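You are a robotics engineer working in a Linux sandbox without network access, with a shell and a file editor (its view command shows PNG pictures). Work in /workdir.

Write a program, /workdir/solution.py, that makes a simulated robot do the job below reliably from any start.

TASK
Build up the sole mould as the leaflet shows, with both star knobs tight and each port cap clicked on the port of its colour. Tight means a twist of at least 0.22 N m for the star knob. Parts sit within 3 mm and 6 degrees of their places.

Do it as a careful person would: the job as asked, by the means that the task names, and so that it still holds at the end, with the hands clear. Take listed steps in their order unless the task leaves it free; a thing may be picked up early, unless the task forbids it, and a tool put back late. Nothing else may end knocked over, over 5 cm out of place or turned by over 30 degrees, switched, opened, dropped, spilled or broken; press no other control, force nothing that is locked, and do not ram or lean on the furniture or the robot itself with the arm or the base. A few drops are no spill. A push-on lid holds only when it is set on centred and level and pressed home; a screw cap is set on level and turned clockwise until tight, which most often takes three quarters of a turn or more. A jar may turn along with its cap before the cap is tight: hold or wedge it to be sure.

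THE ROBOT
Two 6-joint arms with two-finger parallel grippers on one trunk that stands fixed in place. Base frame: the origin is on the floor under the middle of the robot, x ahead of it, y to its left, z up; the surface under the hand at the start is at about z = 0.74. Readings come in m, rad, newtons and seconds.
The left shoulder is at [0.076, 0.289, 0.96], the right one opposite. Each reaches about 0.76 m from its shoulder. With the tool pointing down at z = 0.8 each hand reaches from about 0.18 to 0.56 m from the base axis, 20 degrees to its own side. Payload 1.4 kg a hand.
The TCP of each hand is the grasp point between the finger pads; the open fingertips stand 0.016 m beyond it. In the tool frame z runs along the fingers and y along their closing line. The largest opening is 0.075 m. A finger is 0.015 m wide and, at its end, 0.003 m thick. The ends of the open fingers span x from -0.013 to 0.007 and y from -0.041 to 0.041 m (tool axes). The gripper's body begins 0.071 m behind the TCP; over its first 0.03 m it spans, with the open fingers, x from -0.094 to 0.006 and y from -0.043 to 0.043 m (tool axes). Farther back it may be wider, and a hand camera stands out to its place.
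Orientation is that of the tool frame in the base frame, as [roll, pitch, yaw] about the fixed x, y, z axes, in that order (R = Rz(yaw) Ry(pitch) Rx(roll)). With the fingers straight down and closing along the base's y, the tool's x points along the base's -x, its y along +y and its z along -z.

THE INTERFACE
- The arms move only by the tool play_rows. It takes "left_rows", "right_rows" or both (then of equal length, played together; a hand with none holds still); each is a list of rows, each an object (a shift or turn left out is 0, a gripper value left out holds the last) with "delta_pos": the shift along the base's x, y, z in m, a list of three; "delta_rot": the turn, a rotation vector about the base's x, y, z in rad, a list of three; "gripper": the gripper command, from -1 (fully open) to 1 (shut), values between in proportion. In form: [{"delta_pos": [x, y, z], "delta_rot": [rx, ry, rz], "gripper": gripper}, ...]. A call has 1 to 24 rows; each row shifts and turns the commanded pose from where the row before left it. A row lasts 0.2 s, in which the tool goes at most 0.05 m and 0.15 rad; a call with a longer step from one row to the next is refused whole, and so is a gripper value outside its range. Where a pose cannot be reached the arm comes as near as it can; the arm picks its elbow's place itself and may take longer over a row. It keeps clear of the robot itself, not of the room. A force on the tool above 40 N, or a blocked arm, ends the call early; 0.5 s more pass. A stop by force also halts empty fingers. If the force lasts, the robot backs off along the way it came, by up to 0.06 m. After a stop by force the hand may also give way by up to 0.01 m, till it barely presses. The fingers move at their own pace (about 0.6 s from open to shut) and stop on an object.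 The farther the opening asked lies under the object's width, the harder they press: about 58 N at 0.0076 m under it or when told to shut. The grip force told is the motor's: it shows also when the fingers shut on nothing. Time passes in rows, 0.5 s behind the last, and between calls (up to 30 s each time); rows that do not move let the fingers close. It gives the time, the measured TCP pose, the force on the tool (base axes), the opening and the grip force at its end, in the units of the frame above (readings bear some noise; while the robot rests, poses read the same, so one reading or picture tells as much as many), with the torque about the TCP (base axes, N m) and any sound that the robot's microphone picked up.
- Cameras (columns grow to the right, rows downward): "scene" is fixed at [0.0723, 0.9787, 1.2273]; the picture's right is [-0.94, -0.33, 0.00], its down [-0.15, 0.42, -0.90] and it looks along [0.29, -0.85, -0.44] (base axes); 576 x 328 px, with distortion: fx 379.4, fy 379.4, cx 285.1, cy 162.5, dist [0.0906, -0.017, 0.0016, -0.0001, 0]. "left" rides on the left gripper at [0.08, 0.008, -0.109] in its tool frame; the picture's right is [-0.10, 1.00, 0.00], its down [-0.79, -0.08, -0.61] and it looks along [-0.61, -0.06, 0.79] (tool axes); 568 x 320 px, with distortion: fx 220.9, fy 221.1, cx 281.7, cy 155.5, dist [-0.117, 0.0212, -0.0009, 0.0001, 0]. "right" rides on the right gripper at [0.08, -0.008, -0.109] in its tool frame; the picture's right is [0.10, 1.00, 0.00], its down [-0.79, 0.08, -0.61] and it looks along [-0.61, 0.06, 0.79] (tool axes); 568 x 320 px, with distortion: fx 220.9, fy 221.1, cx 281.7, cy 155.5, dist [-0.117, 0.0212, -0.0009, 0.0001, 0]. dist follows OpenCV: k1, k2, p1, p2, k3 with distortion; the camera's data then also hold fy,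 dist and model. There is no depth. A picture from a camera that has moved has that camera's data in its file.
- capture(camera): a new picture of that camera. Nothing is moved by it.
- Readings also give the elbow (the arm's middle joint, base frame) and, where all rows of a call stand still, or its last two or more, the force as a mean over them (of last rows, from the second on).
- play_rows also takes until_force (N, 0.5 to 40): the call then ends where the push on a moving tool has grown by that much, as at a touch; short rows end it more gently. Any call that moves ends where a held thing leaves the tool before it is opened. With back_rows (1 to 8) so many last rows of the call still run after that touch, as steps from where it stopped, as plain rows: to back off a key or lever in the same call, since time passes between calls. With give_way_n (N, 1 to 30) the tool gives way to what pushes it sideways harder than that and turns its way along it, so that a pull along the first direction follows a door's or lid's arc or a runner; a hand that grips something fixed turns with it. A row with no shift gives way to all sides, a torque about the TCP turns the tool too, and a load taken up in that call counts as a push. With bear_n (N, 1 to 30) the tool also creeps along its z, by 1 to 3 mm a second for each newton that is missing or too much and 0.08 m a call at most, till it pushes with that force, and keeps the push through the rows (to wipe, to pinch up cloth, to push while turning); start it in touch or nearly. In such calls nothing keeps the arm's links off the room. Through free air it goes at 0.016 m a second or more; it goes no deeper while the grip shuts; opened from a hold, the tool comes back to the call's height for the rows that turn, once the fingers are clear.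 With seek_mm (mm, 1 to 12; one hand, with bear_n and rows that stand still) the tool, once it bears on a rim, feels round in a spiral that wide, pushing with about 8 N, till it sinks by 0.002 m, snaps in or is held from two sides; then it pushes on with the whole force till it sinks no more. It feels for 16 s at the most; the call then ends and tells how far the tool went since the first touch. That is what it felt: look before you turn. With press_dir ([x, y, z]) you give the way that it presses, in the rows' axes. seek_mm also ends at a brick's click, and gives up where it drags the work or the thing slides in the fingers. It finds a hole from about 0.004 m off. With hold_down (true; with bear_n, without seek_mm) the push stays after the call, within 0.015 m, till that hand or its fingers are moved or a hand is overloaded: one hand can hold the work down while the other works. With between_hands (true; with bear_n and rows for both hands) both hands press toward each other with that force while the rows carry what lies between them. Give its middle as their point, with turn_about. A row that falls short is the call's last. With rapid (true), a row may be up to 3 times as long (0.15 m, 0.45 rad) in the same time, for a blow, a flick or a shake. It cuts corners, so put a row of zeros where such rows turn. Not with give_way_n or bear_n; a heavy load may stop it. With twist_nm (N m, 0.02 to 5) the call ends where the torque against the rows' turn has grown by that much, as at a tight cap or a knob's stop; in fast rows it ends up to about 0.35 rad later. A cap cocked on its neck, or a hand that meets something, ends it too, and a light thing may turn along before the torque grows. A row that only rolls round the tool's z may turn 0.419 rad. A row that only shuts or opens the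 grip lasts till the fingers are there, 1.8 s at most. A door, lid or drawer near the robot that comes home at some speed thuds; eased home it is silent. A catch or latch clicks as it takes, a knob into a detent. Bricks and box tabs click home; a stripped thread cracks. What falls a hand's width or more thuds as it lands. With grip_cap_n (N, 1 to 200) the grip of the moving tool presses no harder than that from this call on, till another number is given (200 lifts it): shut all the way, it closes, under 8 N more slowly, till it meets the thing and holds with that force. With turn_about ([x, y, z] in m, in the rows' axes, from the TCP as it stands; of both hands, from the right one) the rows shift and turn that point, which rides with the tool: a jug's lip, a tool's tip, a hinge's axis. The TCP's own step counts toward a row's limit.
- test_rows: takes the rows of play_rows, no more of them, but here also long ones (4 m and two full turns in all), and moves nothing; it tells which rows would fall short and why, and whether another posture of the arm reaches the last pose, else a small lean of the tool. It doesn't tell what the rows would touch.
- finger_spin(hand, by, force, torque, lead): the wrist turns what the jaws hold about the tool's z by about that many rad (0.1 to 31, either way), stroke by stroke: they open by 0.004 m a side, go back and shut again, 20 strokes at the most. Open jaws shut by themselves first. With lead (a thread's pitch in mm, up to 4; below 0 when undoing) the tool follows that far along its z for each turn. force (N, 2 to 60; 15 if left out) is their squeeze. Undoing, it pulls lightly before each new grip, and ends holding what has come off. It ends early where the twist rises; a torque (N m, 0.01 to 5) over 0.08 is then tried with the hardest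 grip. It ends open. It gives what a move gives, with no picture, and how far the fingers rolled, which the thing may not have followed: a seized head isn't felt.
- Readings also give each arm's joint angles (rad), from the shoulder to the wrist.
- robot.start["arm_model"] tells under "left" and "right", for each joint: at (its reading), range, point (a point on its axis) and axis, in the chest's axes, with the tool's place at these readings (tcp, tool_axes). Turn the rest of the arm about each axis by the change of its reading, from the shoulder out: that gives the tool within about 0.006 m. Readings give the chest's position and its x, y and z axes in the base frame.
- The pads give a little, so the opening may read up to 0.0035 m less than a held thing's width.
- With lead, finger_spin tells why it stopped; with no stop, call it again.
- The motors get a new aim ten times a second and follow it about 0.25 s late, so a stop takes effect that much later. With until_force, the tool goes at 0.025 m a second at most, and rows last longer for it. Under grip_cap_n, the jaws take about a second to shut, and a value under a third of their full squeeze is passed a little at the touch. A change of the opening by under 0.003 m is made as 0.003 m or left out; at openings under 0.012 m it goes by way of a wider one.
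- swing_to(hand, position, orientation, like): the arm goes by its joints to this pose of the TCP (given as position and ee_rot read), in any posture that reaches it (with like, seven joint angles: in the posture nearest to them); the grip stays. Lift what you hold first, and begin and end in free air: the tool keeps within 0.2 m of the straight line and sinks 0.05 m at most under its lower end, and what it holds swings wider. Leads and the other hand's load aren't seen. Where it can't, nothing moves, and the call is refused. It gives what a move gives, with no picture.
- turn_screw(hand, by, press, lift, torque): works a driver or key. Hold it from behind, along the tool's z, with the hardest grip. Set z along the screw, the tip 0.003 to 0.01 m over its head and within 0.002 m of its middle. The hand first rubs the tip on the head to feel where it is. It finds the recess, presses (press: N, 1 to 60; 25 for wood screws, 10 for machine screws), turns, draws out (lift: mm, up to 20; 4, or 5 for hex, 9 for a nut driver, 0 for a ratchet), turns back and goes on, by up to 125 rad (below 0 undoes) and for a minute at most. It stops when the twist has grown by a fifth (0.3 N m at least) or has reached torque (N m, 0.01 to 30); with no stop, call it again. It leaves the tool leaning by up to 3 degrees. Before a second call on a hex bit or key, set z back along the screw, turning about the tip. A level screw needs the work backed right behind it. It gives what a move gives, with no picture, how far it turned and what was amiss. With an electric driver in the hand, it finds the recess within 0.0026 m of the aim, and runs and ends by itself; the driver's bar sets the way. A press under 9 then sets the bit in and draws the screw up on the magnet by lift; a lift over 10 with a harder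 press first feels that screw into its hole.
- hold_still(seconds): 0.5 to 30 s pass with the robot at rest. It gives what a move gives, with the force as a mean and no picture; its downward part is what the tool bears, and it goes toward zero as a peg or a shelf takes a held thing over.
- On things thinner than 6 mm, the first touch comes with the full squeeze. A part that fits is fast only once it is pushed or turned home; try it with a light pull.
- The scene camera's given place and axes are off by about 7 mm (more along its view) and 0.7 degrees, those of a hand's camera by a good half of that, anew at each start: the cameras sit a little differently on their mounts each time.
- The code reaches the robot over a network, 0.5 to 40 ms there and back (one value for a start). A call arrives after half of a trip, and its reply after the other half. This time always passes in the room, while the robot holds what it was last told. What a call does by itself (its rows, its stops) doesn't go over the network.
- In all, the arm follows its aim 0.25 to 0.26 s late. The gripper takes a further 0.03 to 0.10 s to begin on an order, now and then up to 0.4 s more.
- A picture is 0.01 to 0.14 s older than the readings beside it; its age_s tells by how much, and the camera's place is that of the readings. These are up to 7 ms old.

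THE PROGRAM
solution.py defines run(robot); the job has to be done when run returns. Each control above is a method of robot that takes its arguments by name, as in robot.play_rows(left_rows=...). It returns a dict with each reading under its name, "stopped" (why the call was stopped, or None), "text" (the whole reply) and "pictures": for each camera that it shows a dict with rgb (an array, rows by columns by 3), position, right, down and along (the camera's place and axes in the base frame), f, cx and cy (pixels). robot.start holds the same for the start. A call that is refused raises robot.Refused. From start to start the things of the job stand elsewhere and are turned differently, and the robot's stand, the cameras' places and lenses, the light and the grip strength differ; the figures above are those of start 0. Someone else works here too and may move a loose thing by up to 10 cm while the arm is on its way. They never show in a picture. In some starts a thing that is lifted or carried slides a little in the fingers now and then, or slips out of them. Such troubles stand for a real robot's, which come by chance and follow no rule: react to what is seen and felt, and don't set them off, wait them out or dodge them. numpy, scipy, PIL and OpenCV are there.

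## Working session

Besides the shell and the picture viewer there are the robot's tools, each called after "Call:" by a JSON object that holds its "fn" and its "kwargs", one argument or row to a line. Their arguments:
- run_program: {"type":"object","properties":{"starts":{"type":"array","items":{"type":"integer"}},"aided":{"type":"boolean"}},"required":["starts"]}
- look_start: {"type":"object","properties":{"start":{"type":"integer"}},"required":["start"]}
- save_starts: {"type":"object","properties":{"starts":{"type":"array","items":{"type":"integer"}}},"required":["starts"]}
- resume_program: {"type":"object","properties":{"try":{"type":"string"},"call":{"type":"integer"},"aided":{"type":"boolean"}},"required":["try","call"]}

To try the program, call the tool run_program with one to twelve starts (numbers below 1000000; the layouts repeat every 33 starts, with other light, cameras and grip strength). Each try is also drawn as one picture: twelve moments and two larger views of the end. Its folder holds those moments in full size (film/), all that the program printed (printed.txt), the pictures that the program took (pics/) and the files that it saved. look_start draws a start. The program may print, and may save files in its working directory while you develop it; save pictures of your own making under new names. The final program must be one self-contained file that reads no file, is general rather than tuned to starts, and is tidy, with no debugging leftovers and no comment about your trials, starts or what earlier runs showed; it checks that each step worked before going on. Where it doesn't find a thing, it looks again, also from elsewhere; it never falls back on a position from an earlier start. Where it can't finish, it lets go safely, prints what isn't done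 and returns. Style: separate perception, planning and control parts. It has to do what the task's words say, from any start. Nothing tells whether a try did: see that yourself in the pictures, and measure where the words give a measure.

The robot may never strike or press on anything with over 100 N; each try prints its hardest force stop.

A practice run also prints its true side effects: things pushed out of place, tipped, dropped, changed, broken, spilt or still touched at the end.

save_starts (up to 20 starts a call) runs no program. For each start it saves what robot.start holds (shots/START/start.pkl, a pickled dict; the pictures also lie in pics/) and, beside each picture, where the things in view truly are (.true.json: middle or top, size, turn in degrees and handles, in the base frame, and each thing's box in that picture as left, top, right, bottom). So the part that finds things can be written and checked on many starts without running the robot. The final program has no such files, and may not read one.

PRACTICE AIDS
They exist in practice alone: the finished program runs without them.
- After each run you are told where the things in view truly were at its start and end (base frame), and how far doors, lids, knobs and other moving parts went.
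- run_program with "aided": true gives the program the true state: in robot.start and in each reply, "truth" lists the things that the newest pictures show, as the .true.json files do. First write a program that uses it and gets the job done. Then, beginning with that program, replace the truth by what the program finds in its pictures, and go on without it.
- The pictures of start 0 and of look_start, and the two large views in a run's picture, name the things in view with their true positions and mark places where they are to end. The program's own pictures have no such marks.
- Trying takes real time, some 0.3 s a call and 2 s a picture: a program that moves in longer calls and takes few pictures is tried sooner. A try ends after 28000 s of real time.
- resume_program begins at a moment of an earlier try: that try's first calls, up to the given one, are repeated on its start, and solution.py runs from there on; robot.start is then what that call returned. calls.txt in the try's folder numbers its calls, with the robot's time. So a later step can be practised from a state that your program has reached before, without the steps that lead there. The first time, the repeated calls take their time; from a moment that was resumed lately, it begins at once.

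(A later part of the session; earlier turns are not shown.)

```bash
cd /workdir && wc -l src/*.py && cat src/a_geometry.py src/b_robot.py src/c_mould.py
```

```text
   159 src/a_geometry.py
   178 src/b_robot.py
   218 src/c_mould.py
   351 src/d_vision.py
   556 src/e_scene.py
   299 src/f_planning.py
   211 src/g_control.py
   493 src/h_job.py
  2465 total
"""Builds up the sole mould with two arms and their hand cameras.

The file has five parts: geometry, models (robot and mould), perception, planning and control,
followed by the job itself. Lengths are metres unless multiplied by MM; poses are 4x4 matrices.
"""
import copy
import functools
import itertools
from collections import namedtuple

import cv2
import numpy as np
from scipy.interpolate import CubicSpline
from scipy.spatial import ConvexHull
from scipy.spatial.transform import Rotation

MM = 1e-3
DEG = np.pi / 180
HANDS = ('left', 'right')
TABLE = 0.74


class Trouble(Exception):
    """A step did not work out."""


# ======================================================================================
# Geometry
# ======================================================================================

def pose(rotation=np.eye(3), position=(0, 0, 0)):
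    T = np.eye(4)
    T[:3, :3], T[:3, 3] = rotation, position
    return T


def shift(x=0., y=0., z=0.):
    return pose(position=(x, y, z))


def turn(axis, angle):
    """Rotation about the x (0), y (1) or z (2) axis."""
    T, i, j = np.eye(4), (axis + 1) % 3, (axis + 2) % 3
    T[i, i] = T[j, j] = np.cos(angle)
    T[j, i], T[i, j] = np.sin(angle), -np.sin(angle)
    return T


def flat(x, y, z, yaw):
    return shift(x, y, z) @ turn(2, yaw)


def yaw_of(T):
    return np.arctan2(T[1, 0], T[0, 0])


def lean_of(T):
    """Angle between a frame's z axis and the vertical."""
    return np.arccos(np.clip(T[2, 2], -1, 1))


def inv(T):
    return pose(T[:3, :3].T, -T[:3, :3].T @ T[:3, 3])


def apply(T, points):
    return np.asarray(points, float) @ T[:3, :3].T + T[:3, 3]


def from_twist(v):
    return pose(cv2.Rodrigues(np.array(v[3:], float))[0], v[:3])


def to_twist(T):
    return np.r_[T[:3, 3], Rotation.from_matrix(T[:3, :3]).as_rotvec()]


def adjoint(T):
    """Carries a twist (shift, turn) from frame T into T's parent frame."""
    R, (x, y, z) = T[:3, :3], T[:3, 3]
    A = np.zeros((6, 6))
    A[:3, :3] = A[3:, 3:] = R
    A[:3, 3:] = np.array([[0, -z, y], [z, 0, -x], [-y, x, 0]]) @ R
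    return A


def difference(goal, T):
    """Shift and rotation vector, both in the parent's axes, that take T to goal."""
    return np.r_[goal[:3, 3] - T[:3, 3], to_twist(goal @ inv(T))[3:]]


def displaced(T, step):
    """The inverse of difference()."""
    return pose(from_twist(step)[:3, :3] @ T[:3, :3], T[:3, 3] + step[:3])


def spread(mm, degrees):
    """Covariance of a twist from standard deviations, one or three of each kind."""
    return np.diag(np.r_[np.ones(3) * mm * MM, np.ones(3) * degrees * DEG] ** 2)


def unit(v):
    return v / (np.linalg.norm(v, axis=-1, keepdims=True) + 1e-12)


def norm(v):
    return np.linalg.norm(v, axis=-1)


def circle(x, y, radius, n=16):
    a = np.arange(n) * 2 * np.pi / n
    return np.c_[x + radius * np.cos(a), y + radius * np.sin(a)]


def box(x0, x1, y0, y1):
    return np.array([(x0, y0), (x1, y0), (x1, y1), (x0, y1)], float)


def along(points, step, closed=True):
    """Points about one step apart on a polyline, with their tangents."""
    points = np.asarray(points, float)
    ends = np.roll(points, -1, 0) if closed else points[1:]
    samples = [(a + (b - a) * (k + .5) / n, unit(b - a)) for a, b in zip(points, ends)
               for n in [max(1, round(norm(b - a) / step))] for k in range(n)]
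    return np.array([s[0] for s in samples]), np.array([s[1] for s in samples])


class Solids:
    """A union of convex solids, each given as planes n.x + d <= 0."""

    def __init__(self, pieces):
        self.pieces = list(pieces)
        self.planes = np.vstack(self.pieces) if self.pieces else np.array([[0, 0, 1, 1e3]])
        self.firsts = np.cumsum([0] + [len(p) for p in self.pieces[:-1]])

    def __add__(self, other):
        return Solids(self.pieces + other.pieces)

    def placed(self, T, grown=0.):
        return Solids(p @ inv(T) - (0, 0, 0, grown) for p in self.pieces)

    def distance(self, points):
        """A lower bound of each point's distance; negative inside."""
        heights = points @ self.planes[:, :3].T + self.planes[:, 3]
        return np.maximum.reduceat(heights, self.firsts, axis=-1).min(-1)

    def hide(self, points, eye):
        """Whether the straight way from each point to the eye passes through a solid."""
        here = points @ self.planes[:, :3].T + self.planes[:, 3]
        rate = self.planes @ np.r_[eye, 1] - here + 1e-12
        crossing = -here / rate
        enters = np.maximum.reduceat(np.where(rate < 0, crossing, 0), self.firsts, axis=1)
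        leaves = np.minimum.reduceat(np.where(rate > 0, crossing, 1), self.firsts, axis=1)
        return (np.maximum(enters, 0) < np.minimum(leaves, 1)).any(1)


def hull(points):
    """The planes of the convex hull of some points."""
    return np.unique(ConvexHull(points).equations.round(7), axis=0)


# ======================================================================================
# Models
# ======================================================================================

class Shape:
    """A rigid body: solids for clearance and occlusion, edges for fitting. Built in mm."""

    def __init__(self):
        self.solids = Solids([])
        self.corners = []
        self.edges = np.zeros((0, 13))      # point, tangent, both face normals, crease shows
        self.barrels = []                   # x, y, radius, bottom, top of round sides

    def solid(self, corners):
        self.corners.append(np.array(corners) * MM)
        self.solids += Solids([hull(self.corners[-1])])
        return self

    def edge(self, points, tangents, one, other, crease):
        n = len(points)
        faces = [np.broadcast_to(f, (n, 3)) for f in (one, other)]
        self.edges = np.vstack([self.edges, np.c_[points * MM, tangents, *faces, np.full(n, crease)]])
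        return self

    def rim(self, outline, z, step, up=1, crease=True, closed=True):
        """The edge of a level face; the outline runs anticlockwise round the material."""
        points, tangents = along(np.c_[outline, np.full(len(outline), z)], step, closed)
        return self.edge(points, tangents, (0, 0, up), np.cross(tangents, (0, 0, 1)), crease)

    def hole(self, x, y, radius, z, up=1):
        return self.rim(circle(x, y, radius * 1.035, 12)[::-1], z, 99, up)

    def block(self, outline, bottom, top):
        return self.solid([(*p, z) for p in outline for z in (bottom, top)])

    def prism(self, outline, bottom, top, step, crease=True):
        self.rim(outline, top, step, 1, crease).rim(outline, bottom, step, -1, crease)
        return self.block(outline, bottom, top)

    def cylinder(self, radius, bottom, top, lower=(0, 0), upper=(0, 0), x=0, y=0):
        """A cylinder whose ends may be chamfered, each by a width and a height."""
        profile = [(0, bottom), (radius - lower[0], bottom), (radius, bottom + lower[1]),
                   (radius, top - upper[1]), (radius - upper[0], top), (0, top)]
        profile = np.array(list(dict.fromkeys(profile)), float)
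        normals, ring = unit(np.diff(profile, axis=0))[:, ::-1] * (1, -1), circle(0, 0, 1, 8 + 2 * int(radius))
        for (r, z), *faces in zip(profile[1:-1], normals, normals[1:]):
            self.edge(np.c_[r * ring + (x, y), z + 0 * ring[:, 0]], np.c_[ring[:, ::-1] * (-1, 1), 0 * ring[:, 0]],
                      *(np.c_[out * ring, up + 0 * ring[:, 0]] for out, up in faces), False)
        self.barrels.append(np.array([x, y, radius, bottom + lower[1], top - upper[1]]) * MM)
        return self.solid([(*p, z) for r, z in profile[1:-1] for p in circle(x, y, r, 10)])

    def outline(self, eye):
        """Points and tangents of the edges that an eye, given in the body's frame, can see."""
        e = self.edges
        one, other = (((eye - e[:, :3]) * e[:, k:k + 3]).sum(1) > 0 for k in (6, 9))
        rows = [e[(one != other) | (one & other & (e[:, 12] > 0)), :6]]
        for x, y, radius, bottom, top in self.barrels:
            away = eye[:2] - (x, y)
            if norm(away) > 1.5 * radius:
                n = max(1, int((top - bottom) / (3 * MM)))
                for side in (-1, 1):
                    a = np.arctan2(away[1], away[0]) + side * np.arccos(radius / norm(away))
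                    rows.append([(x + radius * np.cos(a), y + radius * np.sin(a),
                                  bottom + (top - bottom) * (k + .5) / n, 0, 0, 1) for k in range(n)])
        rows = np.vstack(rows)
        rows = rows[~self.solids.placed(np.eye(4), -0.5 * MM).hide(rows[:, :3], eye)]
        return rows[:, :3], rows[:, 3:]


# Sections of a finger in the tool frame: z, back x, front x, thickness (mm).
FINGER = np.array([(15.7, -4.4, 6.5, 2.8), (8.2, -11.4, 6.9, 4.2), (0, -18.4, 7, 5.5), (-10, -27, 7, 7.6),
                   (-20, -37, 7.3, 10.7), (-32, -49, 7.3, 15.9), (-45, -63, 7, 21.7), (-57, -97, 7, 24.4),
                   (-71, -97, 7, 24.4)])
PALM = box(-94, 8, -50, 50), -105, -66
OPEN = 75 * MM


def gripper_shape(width):
    """Fingers and palm at an opening, with the finger edges that the hand's camera sees."""
    shape, half = Shape(), width / MM / 2
    for side in (-1, 1):
        for a, b in ((0, 3), (3, 6), (6, 7), (7, 8)):
            shape.solid([(x, side * (half + t), z) for z, back, front, thick in FINGER[[a, b]]
                         for x in (back, front) for t in (0, thick)])
        outer = [(6.9, 3.1, 14), (6.8, 4.6, 6), (7.2, 5.8, -2), (6.5, 7.6, -10), (7.4, 10.7, -20),
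                 (7.3, 15.9, -32), (7, 21.7, -45)]
        inner = [(2.7, 0, 15.8), (-4.4, 0, 15.7), (-11.4, 0, 8.2), (-18.4, 0, -.1), (-24.1, 0, -11.4)]
        for line in (outer, inner, [(6.8, .6, 15.4), (6.9, 2.5, 15.4)]):
            points = (np.array(line) + (0, half, 0)) * (1, side, 1)
            shape.edge(*along(points, 3, False), (1, 0, 0), (1, 0, 0), True)
    return shape.block(*PALM)


@functools.lru_cache(32)
def gripper_skin(width):
    """Points on the fingers, the palm, the wrist and the camera, dense enough to test clearance with."""
    points, body = [], box(-97, 10, -46, 46)
    for z in (15.7, 12, 8, 4, 0, -5, -10, -16, -23, -30, -37, -45, -51, -57, -68):
        back, front, thick = (np.interp(-z, -FINGER[:, 0], FINGER[:, k]) for k in (1, 2, 3))
        corners = [(back, 0), (front, 0), (front, thick), (back, thick * (1 if z < -50 else .6))]
        section = np.vstack([corners, along(corners, 14)[0]]) + (0, width / MM / 2)
        points += [(x, side * y, z) for x, y in section for side in (-1, 1)]
    points += [(x, y, -66) for x in np.linspace(-98, 10, 10) for y in np.linspace(-45, 45, 9)]
    points += [(*p, z) for p in np.vstack([body, along(body, 16)[0]]) for z in (-85, -105)]
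    points += [(*p, z) for p in circle(-44, 0, 40, 14) for z in (-130, -160, -190)]
    points += [(x, y, z) for x, z in ((72, -112), (80, -106), (89, -100), (97, -109), (105, -120), (86, -136), (50, -116),
                                      (30, -116)) for y in (-22, -11, 0, 11, 22)]
    return np.array(points) * MM


class Linkage:
    """The nominal kinematics of one arm, in six joint angles."""
    AXES = (2, 1, 1, 1, 0, 2)
    LINKS = [shift(), shift(.02), shift(z=.264), shift(-.06, 0, .245), shift(z=.0741), shift()]
    TOOL = shift(.0444, 0, .1662)
    MASSES = ((1, (0, 0, .13), 1.2), (2, (-.05, 0, .13), 1.), (3, (0, 0, .04), .45),
              (4, (0, 0, .02), .4), (5, (0, 0, .07), .7))
    LOW = np.array([-1.9, -1.1, .5, -1.5, -1.3, -2.02])
    HIGH = np.array([1.9, 2., 2.85, 1.5, 1.3, 2.02])
    EASE = np.array([.3, .3, .45, .1, .3, .15])

    def __init__(self, hand, chest):
        self.origin = np.array(chest) + (.06, .3 if hand == 'left' else -.3, 0)

    def frames(self, q):
        """The frame of every joint, then that of the tool."""
        frames = [shift(*self.origin)]
        for link, axis, angle in zip(self.LINKS, self.AXES, q):
            frames.append(frames[-1] @ link @ turn(axis, angle))
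        return frames[1:] + [frames[-1] @ self.TOOL]

    def twists(self, frames):
        """What each joint's turning does, as columns in the base frame."""
        axes = np.array([F[:3, a] for F, a in zip(frames, self.AXES)])
        return np.c_[np.cross([F[:3, 3] for F in frames[:6]], axes), axes].T

    def gravity(self, q, load):
        """The joint torques that the arm's weight and a load at the TCP cause."""
        frames = self.frames(q)
        twists, torque = self.twists(frames), np.zeros(6)
        for k, centre, mass in self.MASSES + ((6, (0, 0, 0), load),):
            x, y, _ = apply(frames[k], centre)
            torque[:k + 1] += np.array([0, 0, -1, -y, x, 0]) @ twists[:, :k + 1] * 9.81 * mass
        return torque

    def angles(self, T):
        """Joint angles for one tool pose or a stack of them, limits aside; NaN out of reach."""
        R = T[..., :3, :3]
        x, y, z = np.moveaxis(T[..., :3, 3] - R @ self.TOOL[:3, 3] - self.origin, -1, 0)
        q0 = np.arctan2(y, x)
        radial = np.cos(q0)[..., None] * R[..., 0, :] + np.sin(q0)[..., None] * R[..., 1, :]
        across = np.cos(q0)[..., None] * R[..., 1, :] - np.sin(q0)[..., None] * R[..., 0, :]
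        pitch = np.arctan2(radial[..., 2], R[..., 2, 2]) % (2 * np.pi)
        upper, fore, wrist = self.LINKS[2][2, 3], self.LINKS[3][:3, 3], self.LINKS[4][2, 3]
        out = np.hypot(x, y) - self.LINKS[1][0, 3] - wrist * np.sin(pitch)
        up = z - wrist * np.cos(pitch)
        c = (out ** 2 + up ** 2 - upper ** 2 - fore @ fore) / (2 * upper * norm(fore))
        bend = np.arccos(np.where(abs(c) <= 1, c, np.nan))
        q1 = np.arctan2(out, up) - np.arctan2(norm(fore) * np.sin(bend), upper + norm(fore) * c)
        q2 = bend - np.arctan2(fore[0], fore[2])
        return np.stack([q0, q1, q2, pitch - q1 - q2, -np.arcsin(np.clip(across[..., 2], -1, 1)),
                         np.arctan2(across[..., 0], across[..., 1])], -1)

    def strain(self, q):
        """A cost for postures near a joint's limit or near full stretch; infinite beyond."""
        room = np.minimum(q - self.LOW, self.HIGH - q)
        cost = (np.maximum(1 - room / self.EASE, 0) ** 2).sum(-1)
        return np.where((room > 0).all(-1), cost, np.inf)


def tool_pose(position, yaw=0., tilt=0., roll=0.):
    """Fingers down, the camera towards the robot at yaw 0; tilt points them away from the camera."""
    return flat(*position, yaw) @ turn(1, np.pi - tilt) @ turn(0, roll)


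PLATFORM = Shape().block(box(-150, 170, -460, 460), 800, 872).block(box(-150, 115, -365, 365), 872, 1060)


BASE_HEIGHT, BOARD_HEIGHT = 22, 8
SOLE = np.array([(26.9, 28.8), (15.2, 27.4), (3.5, 25.7), (-8.2, 23.9), (-20, 22.9), (-31.8, 22.7), (-43.6, 22.3),
                 (-55.4, 21.1), (-66.3, 16.8), (-73.6, 7.8), (-74.8, -3.9), (-69.5, -14.2), (-59.4, -20.2),
                 (-47.8, -22.2), (-36, -22.9), (-24.2, -23.7), (-12.4, -24.7), (-.7, -26), (11.1, -27.6),
                 (22.8, -28.6), (34.6, -28.2), (46.3, -26.1), (57.3, -21.8), (66.7, -14.8), (73.3, -5),
                 (75.5, 6.5), (71.3, 17.3), (61.8, 24.1), (50.5, 27.4), (38.7, 28.8)])
PIN_HOLES = [(x, y) for x in (-80, 80) for y in (-42, 42)]
STUDS = [(-113, 0), (113, 0)]
PORTS = {'red': (-118, -56), 'blue': (118, -56)}
DOWELS = [(-62, 0), (-40, 0), (-18, 0), (12, 0), (34, 3), (60, 3)]
RACK_PINS, RACK_SPRUE, RACK_HEIGHT = [(115, y) for y in (100, 58, 16, -26)], (115, -85), 14


def smooth(outline, n):
    spline = CubicSpline(np.arange(len(outline) + 1), np.vstack([outline, outline[:1]]), bc_type='periodic')
    return spline(np.arange(n) * len(outline) / n)


def base_shape():
    """The mould base; its origin is the middle of its top, x runs from heel to toe."""
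    shape = Shape().prism(box(-135, 135, -75, 75), -20, 0, 6, crease=False).rim(smooth(SOLE, 90), .3, 99)
    for x, y in PIN_HOLES:
        shape.hole(x, y, 5.33, 0)
    for x, y in PORTS.values():
        shape.rim(circle(x, y, 13.72), .45, 99).block(circle(x, y, 4.8, 8), 0, 14)
    for x, y in STUDS:
        shape.block(circle(x, y, 4.3, 8), 0, 48)
    for x, y in DOWELS:
        shape.block(circle(x, y, 3.3, 6), 0, 9)
    return shape


def board_shape(depth, width):
    return Shape().prism(box(-depth / 2, depth / 2, -width / 2, width / 2), -BOARD_HEIGHT, 0, 8, crease=False)


def sole_outline(grown):
    points = smooth(SOLE, 400)
    return points + grown * unit(np.roll(points, -1, 0) - np.roll(points, 1, 0))[:, ::-1] * (1, -1)


def sole_side(side):
    """One long side of the inserts' outline, from heel to toe."""
    points = sole_outline(-.2)
    points = np.roll(points, -points[:, 0].argmin(), 0)
    tip = points[:, 0].argmax()
    return points[:tip + 1] if side < 0 else np.vstack([points[tip:], points[:1]])[::-1]


def resampled(line, step):
    lengths = np.r_[0, np.cumsum(norm(np.diff(line, axis=0)))]
    at = np.linspace(0, lengths[-1], max(2, round(lengths[-1] / step) + 1))
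    return np.c_[np.interp(at, lengths, line[:, 0]), np.interp(at, lengths, line[:, 1])]


def insert_shape(x0, x1, holes):
    """The piece of the sole between two cuts, centred between them."""
    sides = [sole_side(side) for side in (-1, 1)]
    sides = [np.c_[x, np.interp(x, *s.T)] for s in sides for x in [np.linspace(max(x0, s[0, 0]), min(x1, s[-1, 0]), 300)]]
    middle = np.array([(x0 + x1) / 2, 0])
    fine, coarse = (np.vstack([resampled(sides[0], step), resampled(sides[1], step)[::-1]]) - middle for step in (3, 14))
    fine = fine[norm(fine - np.roll(fine, 1, 0)) > .1]
    shape = Shape().rim(fine, 12, 3).rim(fine, 0, 3, -1).block(coarse, 0, 12)
    for x, y, radius in holes:
        shape.hole(x - middle[0], y, radius, 12).hole(x - middle[0], y, radius, 0, -1)
    return shape


def ring_shape(side):
    """The side ring on the base's -y or +y side; its origin lies midway between its holes."""
    points = sole_outline(1.1)
    points = np.roll(points, -np.argmax(points[:, 1] * side < 0), 0)
    curve = resampled(points[points[:, 1] * side > .25], 4)[::-1]
    outline = np.vstack([curve, np.array([(94.9, .25), (94.9, 54.87), (-94.9, 54.87), (-94.9, .25)]) * side]) - (0, 42 * side)
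    shape = Shape().rim(outline, 24, 4).rim(outline, 0, 8, -1)
    steps = np.vstack([(-95 * side, .25 * side), resampled(curve, 16), (95 * side, .25 * side)]) - (0, 42 * side)
    for a, b in zip(steps, steps[1:]):
        shape.block([a, b, (b[0], 13 * side), (a[0], 13 * side)], 0, 24)
    for x in (-80, 80):
        shape.hole(x, 0, 5.5, 24)
    return shape


def plate_shape():
    """The core plate; its origin is the middle of the face that rests on the rings."""
    half = np.array([(95, -55), (95, -15), (127, -15), (127, 15), (95, 15), (95, 55)])
    shape = Shape().rim(np.vstack([half, -half]), 8, 6).rim(np.vstack([half, -half]), 0, 12, -1)
    shape.block(box(-95, 95, -55, 55), 0, 8).block(box(-127, 127, -15, 15), 0, 8).block(SOLE[::3] * .9, -8, 0)
    for x, y, radius in [(*p, 5.5) for p in PIN_HOLES] + [(*p, 4.6) for p in STUDS] + [(50, 0, 6.3)]:
        shape.hole(x, y, radius, 8)
    shape.prism(box(-39.5, 21, -7.7, 7.7), 21.2, 35, 3, crease=False)
    return shape.block(box(-39, -29, -5, 5), 8, 21).block(box(9, 19, -5, 5), 8, 21)


def knob_shape():
    shape, arc = Shape().cylinder(9, 0, 11, (.5, .5)), np.linspace(-75, 75, 6) * DEG
    centres = circle(0, 0, 10, 5)
    outline = np.array([c + 8.15 * np.array([np.cos(k * 72 * DEG + a), np.sin(k * 72 * DEG + a)])
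                        for k, c in enumerate(centres) for a in arc])
    shape.rim(outline, 24.4, 99, 1, False).rim(outline, 11.6, 99, -1, False)
    for centre in centres:
        shape.barrels.append(np.r_[centre, 8, 11.6, 24.4] * MM)
        shape.block(circle(*centre, 8, 8), 11, 25)
    return shape.block(centres, 11, 25).hole(0, 0, 4, 0, -1)


def leaflet_shape():
    """The leaflet on its stand, as steps; its origin is the middle of its lower edge."""
    shape = Shape()
    for k in range(15):
        shape.block(box(10 * k - 4, 170, -216, 216), 0, 20 * k + 22)
    return shape


class Kind:
    """What the parts of one kind have in common.

    symmetry: how many turns about its z axis look alike (0: round). rests: the pitches, in degrees,
    at which it can lie on a level surface. grips: across which faces it is held, as middle, axis of the
    closing line, and width. leeway: how far it may lean when it is let go and still right itself.
    props: how high above the surface it may lie. ends: the heights of the end with a spot in its middle and of
    the plain end, and a radius outside that spot. painted: which of its solids have the paint.
    """

    def __init__(self, shape, paint, symmetry, rests, grips, mass=0., leeway=0, props=(0,), ends=None, slotted=False,
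                 painted=slice(None), bore=0):
        self.shape, self.paint, self.symmetry, self.mass = shape, paint, symmetry, mass
        self.leeway, self.props, self.ends, self.slotted = leeway * DEG, np.array(props) * MM, ends, slotted
        self.rests, self.bore = np.array(rests) * DEG, bore * MM
        lines = {'x': turn(2, np.pi / 2), 'y': np.eye(4), 'z': turn(0, np.pi / 2)}
        self.grips = [(shift(*np.array(middle) * MM) @ lines[axis], width * MM) for middle, axis, width in grips]
        self.corners = np.vstack(shape.corners)
        self.middle = (self.corners.min(0) + self.corners.max(0)) / 2
        self.radius = norm(self.corners - self.middle).max()
        self.body = np.vstack([.7 * corners + .3 * corners.mean(0) for corners in shape.corners[painted]])

    def accepts(self, find, margin=0.):
        return find.paint > .4 and find.share > (.78 if self.paint == 'metal' else .48) + margin

    def resting(self, x, y, level, yaw, pitch):
        """Its pose when it lies with its middle over a point."""
        R = turn(2, yaw) @ turn(1, -pitch)
        middle = apply(R, self.middle)
        return shift(x - middle[0], y - middle[1], level - apply(R, self.corners)[:, 2].min()) @ R

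    def yaws(self, pitch, step):
        """The turns about the vertical that look different at that pitch."""
        repeats = self.symmetry if abs(np.sin(pitch)) < .1 else 1
        return np.arange(0, 2 * np.pi / repeats - 1e-6, step) if repeats else [0.]


def round_grips(width, heights, length=None):
    """Grips across a round part at some heights, and from end to end."""
    return [((0, 0, z), 'y', width) for z in heights] + ([((0, 0, length / 2), 'z', length)] if length else [])


def cap_kind(colour):
    shape = Shape().cylinder(8.85, 0, 23.2, upper=(.6, .6)).hole(0, 0, 4.85, 0, -1)
    return Kind(shape, colour, 0, (0, 90, 180), round_grips(17.7, (13, 17), 23.2), leeway=18, ends=(0, 23.2, 6.8))


KINDS = {
    'heel': Kind(insert_shape(-76.5, -28.5, [(-62, 0, 3.4), (-40, 0, 3.4)]), 'metal', 1, (0,),
                 [((9, 0, 7), 'y', 44.5), ((.7, -1, 7), 'x', 46.5)], slotted=True),
    'waist': Kind(insert_shape(-27.5, 21.5, [(-18, 0, 3.4), (-3, 0, 7.35), (12, 0, 3.4)]), 'metal', 1, (0,),
                  [((0, -.3, 7), 'y', 52), ((0, 0, 7), 'x', 49)], slotted=True, bore=24),
    'toe': Kind(insert_shape(22.5, 76.5, [(34, 3, 3.4), (60, 3, 3.4)]), 'metal', 1, (0,),
                [((-13, .4, 7), 'y', 57), ((-.6, 4, 7), 'x', 52.8)], slotted=True),
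    'vent': Kind(Shape().cylinder(6.95, 0, 13.2, (1, 1), (.5, .5)).rim(circle(0, 0, 3.6, 10), 13.2, 99), 'brass', 0, (0, 90, 180),
                 round_grips(13.8, (4, 7, 10), 13.2), leeway=22, ends=(13.2, 0, 5.2)),
    'pin': Kind(Shape().cylinder(5, 0, 58, (1.3, 2), (1.5, 3)), 'steel', 0, (0, 90), round_grips(10, (34, 44), 58)),
    'outer ring': Kind(ring_shape(-1), 'metal', 1, (0,), [((0, 1.7, 19), 'y', 29.5)], mass=.45),
    'inner ring': Kind(ring_shape(1), 'metal', 1, (0,), [((0, -2, 19), 'y', 30)], mass=.45),
    'plate': Kind(plate_shape(), 'metal', 1, (0,), [((0, 0, 28), 'y', 15.6), ((-9.2, 0, 28), 'x', 60.5)],
                  mass=.6, painted=slice(2), props=(5, 0)),
    'sprue': Kind(Shape().cylinder(5.9, 0, 8, (1.8, 1.8)).cylinder(12, 8, 22).hole(0, 0, 7, 22), 'brass', 0, (0, 50, 90, 180),
                  round_grips(24, (12, 15)) + [((4, 0, 11), 'z', 22)], leeway=8, bore=16),
    'collar': Kind(Shape().cylinder(11.9, 0, 8).hole(0, 0, 4.65, 8).hole(0, 0, 4.65, 0, -1), 'slate', 0, (0, 90),
                   round_grips(24, (5, 6)) + [((8, 0, 4), 'z', 8)], leeway=30, bore=14),
    'knob': Kind(knob_shape(), 'black', 5, (0, 58, 90, 180), [((.95, 0, 18), 'x', 34.1), ((2, 0, 18), 'y', 35), ((3, 0, 12.5), 'z', 25)],
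                 leeway=12, painted=slice(1, None)),
    'red cap': cap_kind('red'),
    'blue cap': cap_kind('blue'),
}
LEAFLET = leaflet_shape()
LANDMARKS = {
    'base': base_shape(),
    'parts board': board_shape(300, 260).block(box(99.5, 131.5, -120, 120), 0, RACK_HEIGHT),
    'plates board': board_shape(310, 270),
}

# The leaflet's steps: the kind of part and its seat on the base, then heights above that seat: where the part
# first touches, below which it is past all rims, and where it is let go.
class Step(namedtuple('Step', 'kind seat entry engaged release')):
    @property
    def fastened(self):
        return self.kind == 'knob' or self.kind.endswith('cap')

    @property
    def play(self):
        return self.entry + 2.5 * MM if self.kind == 'knob' else 3.5 * MM if self.fastened else 2.2 * MM


STEPS = [Step(kind, shift(*np.array(seat) * MM), *np.array(heights) * MM) for kind, seat, heights in [
    ('heel', (-52.5, 0, 0), (9, 4, 0)),
    ('waist', (-3, 0, 0), (12, 4.5, 0)),
    ('toe', (49.5, 0, 0), (12, 4.5, 0)),
    ('vent', (-3, 0, 0), (12, 8, 6.5)),
    *[('pin', (*hole, -16), (16, 9, 0)) for hole in PIN_HOLES],
    ('outer ring', (0, -42, 0), (42, 33, 0)),
    ('inner ring', (0, 42, 0), (42, 33, 0)),
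    ('plate', (0, 0, 24), (24, 20, 0)),
    ('sprue', (50, 0, 24), (8, 4, 0)),
    *[('collar', (*stud, 32), (16, 10, 0)) for stud in STUDS],
    *[('knob', (*stud, 40), (8, 5, 0)) for stud in STUDS],
    *[(colour + ' cap', (*port, 0), (14, 10, 0)) for colour, port in PORTS.items()]]]
```

```bash
cd /workdir && cat src/d_vision.py
```

```text
# ======================================================================================
# Perception
# ======================================================================================

class View:
    """One picture of a hand camera, with the arm's readings at that moment."""
    LIGHT = np.linspace(0, 1, 256, dtype=np.float32) ** 2.2

    def __init__(self, picture, hand, reading, width, load=0.):
        self.rgb = np.ascontiguousarray(picture['rgb'][..., :3])
        self.focal = np.array([picture['f'], picture['fy']])
        self.centre = np.array([picture['cx'], picture['cy']])
        self.lens = np.array(picture['dist'], float)
        self.size = np.array(self.rgb.shape[1::-1])
        self.hand, self.reading, self.width, self.load = hand, reading, width, load
        self.tool = self.camera = None      # calibrated poses
        self.blockers = Solids([])
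        self.white = None                   # the table's colour
        self.base = None                    # the base's pose as this picture alone shows it

    def pixels(self, points):
        """Where points given in the camera's frame appear."""
        x, y = np.moveaxis(np.clip(points[..., :2] / np.maximum(points[..., 2:], MM), -2, 2), -1, 0)
        k1, k2, p1, p2, k3 = self.lens
        r2 = x * x + y * y
        gain = 1 + r2 * (k1 + r2 * (k2 + r2 * k3))
        return np.stack([x * gain + 2 * p1 * x * y + p2 * (r2 + 2 * x * x),
                         y * gain + p1 * (r2 + 2 * y * y) + 2 * p2 * x * y], -1) * self.focal + self.centre

    def from_tool(self):
        """The same view with the tool frame in the place of the base frame."""
        view, back = copy.copy(self), inv(self.tool)
        view.tool, view.camera, view.blockers = np.eye(4), back @ self.camera, self.blockers.placed(back)
        return view

    def project(self, points):
        return self.pixels(apply(inv(self.camera), points))

    def rays(self, pixels):
        """The viewing directions of pixels, in the base frame."""
        K = np.array([[self.focal[0], 0, self.centre[0]], [0, self.focal[1], self.centre[1]], [0, 0, 1]])
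        xy = cv2.undistortPointsIter(np.array(pixels, float).reshape(-1, 1, 2), K, self.lens, None, None,
                                     (3, 30, 1e-7)).reshape(-1, 2)
        return np.c_[xy, np.ones(len(xy))] @ self.camera[:3, :3].T

    def on_plane(self, pixels, z):
        rays, eye = self.rays(pixels), self.camera[:3, 3]
        return eye + rays * (z - eye[2]) / np.minimum(rays[:, 2:], -1e-3)

    def inside(self, pixels, border=3):
        return ((pixels > border) & (pixels < self.size - 1 - border)).all(-1)

    def shows(self, points, surroundings=Solids([])):
        seen = apply(inv(self.camera), points)
        shown = self.inside(self.pixels(seen)) & (seen[:, 2] > np.maximum(.03, .4 * norm(seen)))
        shown[shown] = ~surroundings.hide(points[shown], self.camera[:3, 3])
        return shown

    def crop(self, pixels, border):
        """The part of the picture round some pixels, and its corner."""
        x, y, width, height = cv2.boundingRect(np.float32(pixels.reshape(-1, 2)))
        low = np.clip((x - border, y - border), 0, self.size - 8).astype(int)
        high = np.clip((x + width + border, y + height + border), low + 8, self.size).astype(int)
        return self.rgb[low[1]:high[1], low[0]:high[0]], low

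    def colours(self, pixels):
        """The colours at some pixels, relative to the table's."""
        return self.sample(self.rgb, pixels[None])[0] / self.white if len(pixels) else np.zeros((0, 3))

    def gripper_mask(self):
        mask = np.zeros(self.rgb.shape[:2], np.uint8)
        for corners in gripper_shape(self.width).corners:
            cv2.fillConvexPoly(mask, cv2.convexHull(self.project(apply(self.tool, corners)).astype(np.int32)), 1)
        return cv2.dilate(mask, np.ones((7, 7)))

    def look_at(self, points):
        """The colours at a grid of level points, and how well each is seen (0: not at all)."""
        pixels, away = self.project(points), self.camera[:3, 3] - points
        free = self.inside(pixels, 1) & (self.sample(self.gripper_mask(), pixels, cv2.INTER_NEAREST) == 0)
        free &= -away @ self.camera[:3, 2] > .4 * norm(away)
        return self.sample(self.rgb, pixels).astype(np.float32), free * away[..., 2] ** 3 / norm(away) ** 5

    @staticmethod
    def sample(image, pixels, method=cv2.INTER_LINEAR):
        return cv2.remap(image, pixels.astype(np.float32), None, method, borderMode=cv2.BORDER_REPLICATE)


class Edges:
    """A shape's edges in one view, each paired with the best contrast step across it."""

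    def __init__(self, view, shape, T, blockers):
        body = inv(view.camera) @ T
        points, tangents = shape.outline(inv(body)[:3, 3])
        keep = view.shows(apply(T, points), blockers)
        self.view, self.points, seen = view, points[keep], apply(body, points[keep])
        self.pixels = view.pixels(seen)
        slopes = np.stack([view.pixels(seen + e) - self.pixels for e in np.eye(3) * 1e-5], -1) / 1e-5
        ways = unit(np.einsum('nij,nj->ni', slopes, tangents[keep] @ body[:3, :3].T))
        self.normals = ways[:, ::-1] * (1, -1)
        self.gains = np.einsum('ni,nij->nj', self.normals, slopes) * seen[:, 2:]
        self.slopes = slopes @ body[:3, :3]
        self.offsets, self.strength = np.zeros((2, len(seen)))

    def agreement(self, twists, blur):
        """For each small displacement of the shape, how many of its edges meet like edges in the picture."""
        if not len(self.points):
            return np.zeros(len(twists))
        thin = 1 + len(self.points) // 150
        slopes, points = self.slopes[::thin], self.points[::thin]
        slopes = np.dstack([slopes, np.cross(points[:, None], slopes)]).astype(np.float32)
        pixels = np.float32(self.pixels[::thin]) + np.tensordot(np.float32(twists), slopes, (1, 2))
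        image, corner = self.view.crop(pixels, 3 * blur + 3)
        field = View.sample(edge_field(image, blur), pixels - np.float32(corner))
        return thin * np.tensordot(field, np.float32(doubled(self.normals[::thin])), 2)

    def pair(self, reach):
        """Looks for the contrast steps within so many pixels."""
        if not len(self.points):
            return self
        ways, steps = self.normals[:, ::-1] * (-1, 1), np.arange(-reach - 1.5, reach + 1.6, .5)
        lines = self.pixels[:, None] + steps[:, None] * self.normals[:, None]
        image, corner = self.view.crop(lines, 4)
        light = cv2.LUT(image, View.LIGHT)
        profile = sum(View.sample(light, lines - corner + k * ways[:, None], cv2.INTER_CUBIC) for k in (-1, 0, 1)) / 3
        slope, steps = norm(profile[:, 2:] - profile[:, :-2]), steps[1:-1]
        contrast = 75 * slope / np.sqrt(abs(profile[:, 1:-1].mean(2)) + .004)
        peak = (slope[:, 1:-1] >= slope[:, 2:]) & (slope[:, 1:-1] >= slope[:, :-2])
        score = peak * contrast[:, 1:-1] * np.exp(-.5 * (steps[1:-1] / (.7 * reach)) ** 2)
        rows, best = np.arange(len(score)), score.argmax(1) + 1
        a, b, c = (slope[rows, best + k] for k in (-1, 0, 1))
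        self.offsets = steps[best] + .25 * np.clip((a - c) / np.minimum(a - 2 * b + c, -1e-9), -1, 1)
        self.strength = contrast[rows, best] * peak[rows, best - 1]
        return self

    def misses(self, T):
        """How far each edge lies from its contrast step, in pixels, and how the pose changes that."""
        body = inv(self.view.camera) @ T
        seen = apply(body, self.points)
        pull = self.gains @ body[:3, :3] / seen[:, 2:]
        return (self.gains * seen).sum(1) / seen[:, 2] - self.offsets, np.c_[pull, np.cross(self.points, pull)]

    def equations(self, T, scale):
        miss, J = self.misses(T)
        weight = np.clip(self.strength / 4 - .5, 0, 1) / (1 + (miss / scale) ** 2) ** 2 / max(scale, .5) ** 2
        return J.T @ (weight[:, None] * J), J.T @ (weight * miss)

    def hits(self, T):
        return (abs(self.misses(T)[0]) < .6) & (self.strength > 4)


def edge_field(image, blur):
    """Edge directions as doubled angles, of length near 1 wherever there is clear contrast."""
    image = cv2.GaussianBlur(image.astype(np.float32), (0, 0), .7)
    gx, gy = (cv2.Sobel(image, cv2.CV_32F, *order) / 8 for order in ((1, 0), (0, 1)))
    xx, yy, xy = (gx * gx).mean(2), (gy * gy).mean(2), (gx * gy).mean(2)
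    field = np.dstack([xx - yy, 2 * xy]) / (xx + yy + 30)[..., None]
    return cv2.GaussianBlur(field, (0, 0), blur)


def doubled(normals):
    x, y = normals.T
    return np.c_[x * x - y * y, 2 * x * y]


def search_pose(views, shape, T, doubt, surroundings=Solids([]), blurs=(4, 3, 2, 1.5, 1), own_gripper=True):
    """Narrows a widely uncertain pose down by scoring random poses against the pictures' edges."""
    random = np.random.default_rng(0)
    for blur in blurs:
        twists = random.multivariate_normal(np.zeros(6), doubt, 3000 if blur == blurs[0] else 1000)
        twists[0] = 0
        score = sum(Edges(v, shape, T, v.blockers + surroundings if own_gripper else surroundings).agreement(twists, blur)
                    for v in views)
        best = twists[np.argsort(-score, kind='stable')[:12]]
        T, doubt = T @ from_twist(best[0]), (best - best[0]).T @ (best - best[0]) / 12 + doubt / 25
    return T


class TopView:
    """A level plane as seen from straight above, in several views; it may be draped over a relief.

    Colours are relative to the table's.
    """

    def __init__(self, views, region, z, step, relief=None):
        x0, x1, y0, y1 = region
        self.corner, self.step = np.array([x0, y0, z]), step
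        self.points = np.dstack(np.meshgrid(np.arange(x0, x1, step), np.arange(y0, y1, step), z))
        if relief:
            self.points[..., 2] = np.maximum(z, relief.at(self.points) + 6 * MM)
        looks = [(np.uint8(colour), np.float32(quality)) for colour, quality in (v.look_at(self.points) for v in views)]
        best = np.max([quality for _, quality in looks], 0)
        self.seen, self.layers = best > 0, []
        for view, (colour, quality) in zip(views, looks):
            weight = cv2.erode(quality * (quality > .25 * best), np.ones((3, 3)))
            x, y, width, height = cv2.boundingRect(np.uint8(weight > 0))
            if min(width, height) > 4:
                window = np.s_[y:y + height, x:x + width]
                self.layers.append((window, colour[window].copy(), np.float32(view.white), weight[window][..., None].copy()))

    def mean(self, measure, channels=1):
        """The mean over the views of something that is measured in a colour picture."""
        total, weights = np.zeros((*self.seen.shape, channels), np.float32), np.full((*self.seen.shape, 1), 1e-9, np.float32)
        for window, colour, white, weight in self.layers:
            total[window] += weight * np.atleast_3d(measure(colour / white))
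            weights[window] += weight
        return total / weights

    def match(self, channels, template, yaws):
        """Best score and its yaw at each place. template(yaw) gives points and their channel weights."""
        best, best_yaw = np.full(self.seen.shape, -np.inf), np.zeros(self.seen.shape)
        for yaw in yaws:
            points, weights = template(yaw)
            cells = np.round(points[:, :2] / self.step).astype(int)
            half = abs(cells).max(0)
            kernel = np.zeros((2 * half[1] + 1, 2 * half[0] + 1, weights.shape[1]), np.float32)
            np.add.at(kernel, tuple((cells + half).T[::-1]), weights)
            score = sum(cv2.filter2D(np.float32(channels[..., k]), -1, kernel[..., k], borderType=cv2.BORDER_CONSTANT)
                        for k in range(weights.shape[1]))
            best_yaw[score > best], best = yaw, np.maximum(best, score)
        return best, best_yaw

    def peaks(self, score, yaw, count, apart):
        """The best few matches as (score, pose)."""
        found, score = [], score.copy()
        for _ in range(count):
            cell = np.unravel_index(score.argmax(), score.shape)
            found.append((score[cell], flat(*self.points[cell], yaw[cell])))
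            score[norm(self.points - self.points[cell]) < apart] = -np.inf
        return found


Fit = namedtuple('Fit', 'pose information hits edges')
PICTURE_NOISE = spread(.3, .08)


def fit_pose(views, shape, T, doubt, surroundings=Solids([]), reaches=(4, 3, 2, 1.5), own_gripper=True):
    """Refines a shape's pose from its edges. With several views each camera may be a little off."""
    start, prior = T, np.linalg.inv(doubt)
    slack = [np.zeros(6) for _ in views]
    for reach in reaches:
        matches = [Edges(v, shape, T @ from_twist(s), v.blockers + surroundings if own_gripper else surroundings).pair(reach)
                   for v, s in zip(views, slack)]
        for _ in range(3):
            information, pull, parts = np.zeros((6, 6)), np.zeros(6), []
            for match, s in zip(matches, slack):
                H, b = match.equations(T @ from_twist(s), .3 * reach)
                A = adjoint(inv(T) @ match.view.tool)
                noise = A @ PICTURE_NOISE @ A.T * (len(views) > 1)
                damping = np.linalg.inv(np.eye(6) + H @ noise)
                parts.append((noise, damping @ H, damping @ (b - H @ s)))
                information, pull = information + parts[-1][1], pull + parts[-1][2]
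            step = -np.linalg.solve(information + prior, pull + prior @ to_twist(inv(start) @ T))
            slack = [-noise @ (b + H @ step) for noise, H, b in parts]
            T = T @ from_twist(step)
    hits = [m.hits(T @ from_twist(s)) for m, s in zip(matches, slack)]
    return Fit(T, information, sum(h.sum() for h in hits), sum(len(h) for h in hits))


class Calibration:
    """Where the arms and their cameras truly are, found from pictures of the landmarks.

    Per arm it estimates six joint offsets, the arm's mounting, the camera's mounting and the
    joints' sag per torque; per landmark its place on the table.
    """
    ARM_DOUBT = np.r_[[.05] * 6, [.012] * 3, [.025] * 3, [.004] * 3, [.008] * 3, 1e-5, .002, .003, .008, .008, 1e-5]
    MARK_DOUBT = np.array([.015, .015, .05])
    MARKS = ('base', 'parts board', 'plates board')

    def __init__(self, linkages, mounts):
        self.linkages, self.mounts = linkages, mounts
        self.doubt = np.r_[self.ARM_DOUBT, self.ARM_DOUBT, np.tile(self.MARK_DOUBT, len(self.MARKS))]
        self.values = np.zeros(len(self.doubt))
        self.covariance = np.diag(self.doubt ** 2)
        self.prior = self.values, np.diag(self.doubt ** -2)
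        self.marks, self.sightings = {}, []

    def columns(self, name):
        first = 24 * HANDS.index(name) if name in HANDS else 48 + 3 * self.MARKS.index(name)
        return slice(first, first + (24 if name in HANDS else 3))

    def mark(self, name):
        x, y, yaw = self.values[self.columns(name)]
        return self.marks[name] @ flat(x, y, 0, yaw)

    def mount(self, hand):
        """The camera's pose in the tool frame."""
        return self.mounts[hand] @ from_twist(self.values[self.columns(hand)][12:18])

    def stand(self, hand):
        origin = shift(*self.linkages[hand].origin)
        return origin @ from_twist(self.values[self.columns(hand)][6:12]) @ inv(origin)

    def true_frames(self, hand, q, torque):
        x, stand = self.values[self.columns(hand)], self.stand(hand)
        return [stand @ F for F in self.linkages[hand].frames(q + x[:6] + x[18:] * torque)]

    def tool(self, hand, q, load=0.):
        return self.true_frames(hand, q, self.linkages[hand].gravity(q, load))[-1]

    def angles(self, hand, T, load=None):
        """The joint readings at which the tool truly has pose T. With no load given, the sag is left out."""
        linkage, x = self.linkages[hand], self.values[self.columns(hand)]
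        q = linkage.angles(inv(self.stand(hand)) @ T) - x[:6]
        return q if load is None else q - x[18:] * linkage.gravity(q, load)

    def locate(self, view):
        view.tool = self.tool(view.hand, view.reading, view.load)
        view.camera = view.tool @ self.mount(view.hand)
        view.blockers = gripper_shape(view.width).solids.placed(view.tool, 1.5 * MM)

    def predict(self, hand, q, torque, name):
        """A landmark's pose in the camera frame, its slope by the estimates, and its noise."""
        J, own = np.zeros((6, len(self.values))), self.columns(hand)
        if name == 'fingers':
            J[:, own][:, 12:18] = -adjoint(self.mount(hand))
            return inv(self.mount(hand)), J, spread(.1, .05)
        linkage, frames, mark = self.linkages[hand], self.true_frames(hand, q, torque), self.mark(name)
        camera, joints = frames[-1] @ self.mount(hand), linkage.twists(frames)
        J[:, own] = -adjoint(inv(mark)) @ np.c_[joints, adjoint(shift(*linkage.origin)), adjoint(camera), joints * torque]
        J[:, self.columns(name)] = np.eye(6)[:, [0, 1, 5]]
        A = adjoint(inv(mark) @ frames[-1])
        return inv(camera) @ mark, J, A @ PICTURE_NOISE @ A.T

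    def doubt_of(self, view, name):
        """The covariance of a landmark's pose as this view should show it."""
        _, J, noise = self.predict(view.hand, view.reading, self.linkages[view.hand].gravity(view.reading, view.load), name)
        return J @ self.covariance @ J.T + noise

    def add(self, view, name, fit):
        torque = self.linkages[view.hand].gravity(view.reading, view.load)
        self.sightings.append((view.hand, view.reading, torque, name, inv(view.camera) @ fit.pose, fit.information))

    def solve(self, rounds=2, robust=True):
        for _ in range(rounds):
            H = self.prior[1]
            b = H @ (self.values - self.prior[0])
            for hand, q, torque, name, seen, information in self.sightings:
                expected, J, noise = self.predict(hand, q, torque, name)
                miss = to_twist(inv(seen) @ expected)
                W = np.linalg.solve(np.eye(6) + information @ noise, information)
                W = W / (1 + robust * (miss @ W @ miss) / 20)
                H, b = H + J.T @ W @ J, b + J.T @ W @ miss
            self.covariance = np.linalg.inv(H)
            self.values = self.values - self.covariance @ b

    def carry_on(self, drift):
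        """Folds all sightings into the prior, and lets the estimates drift by that share of their first doubt."""
        self.covariance = self.covariance + np.diag((drift * self.doubt) ** 2)
        self.prior, self.sightings = (self.values, np.linalg.inv(self.covariance)), []
```

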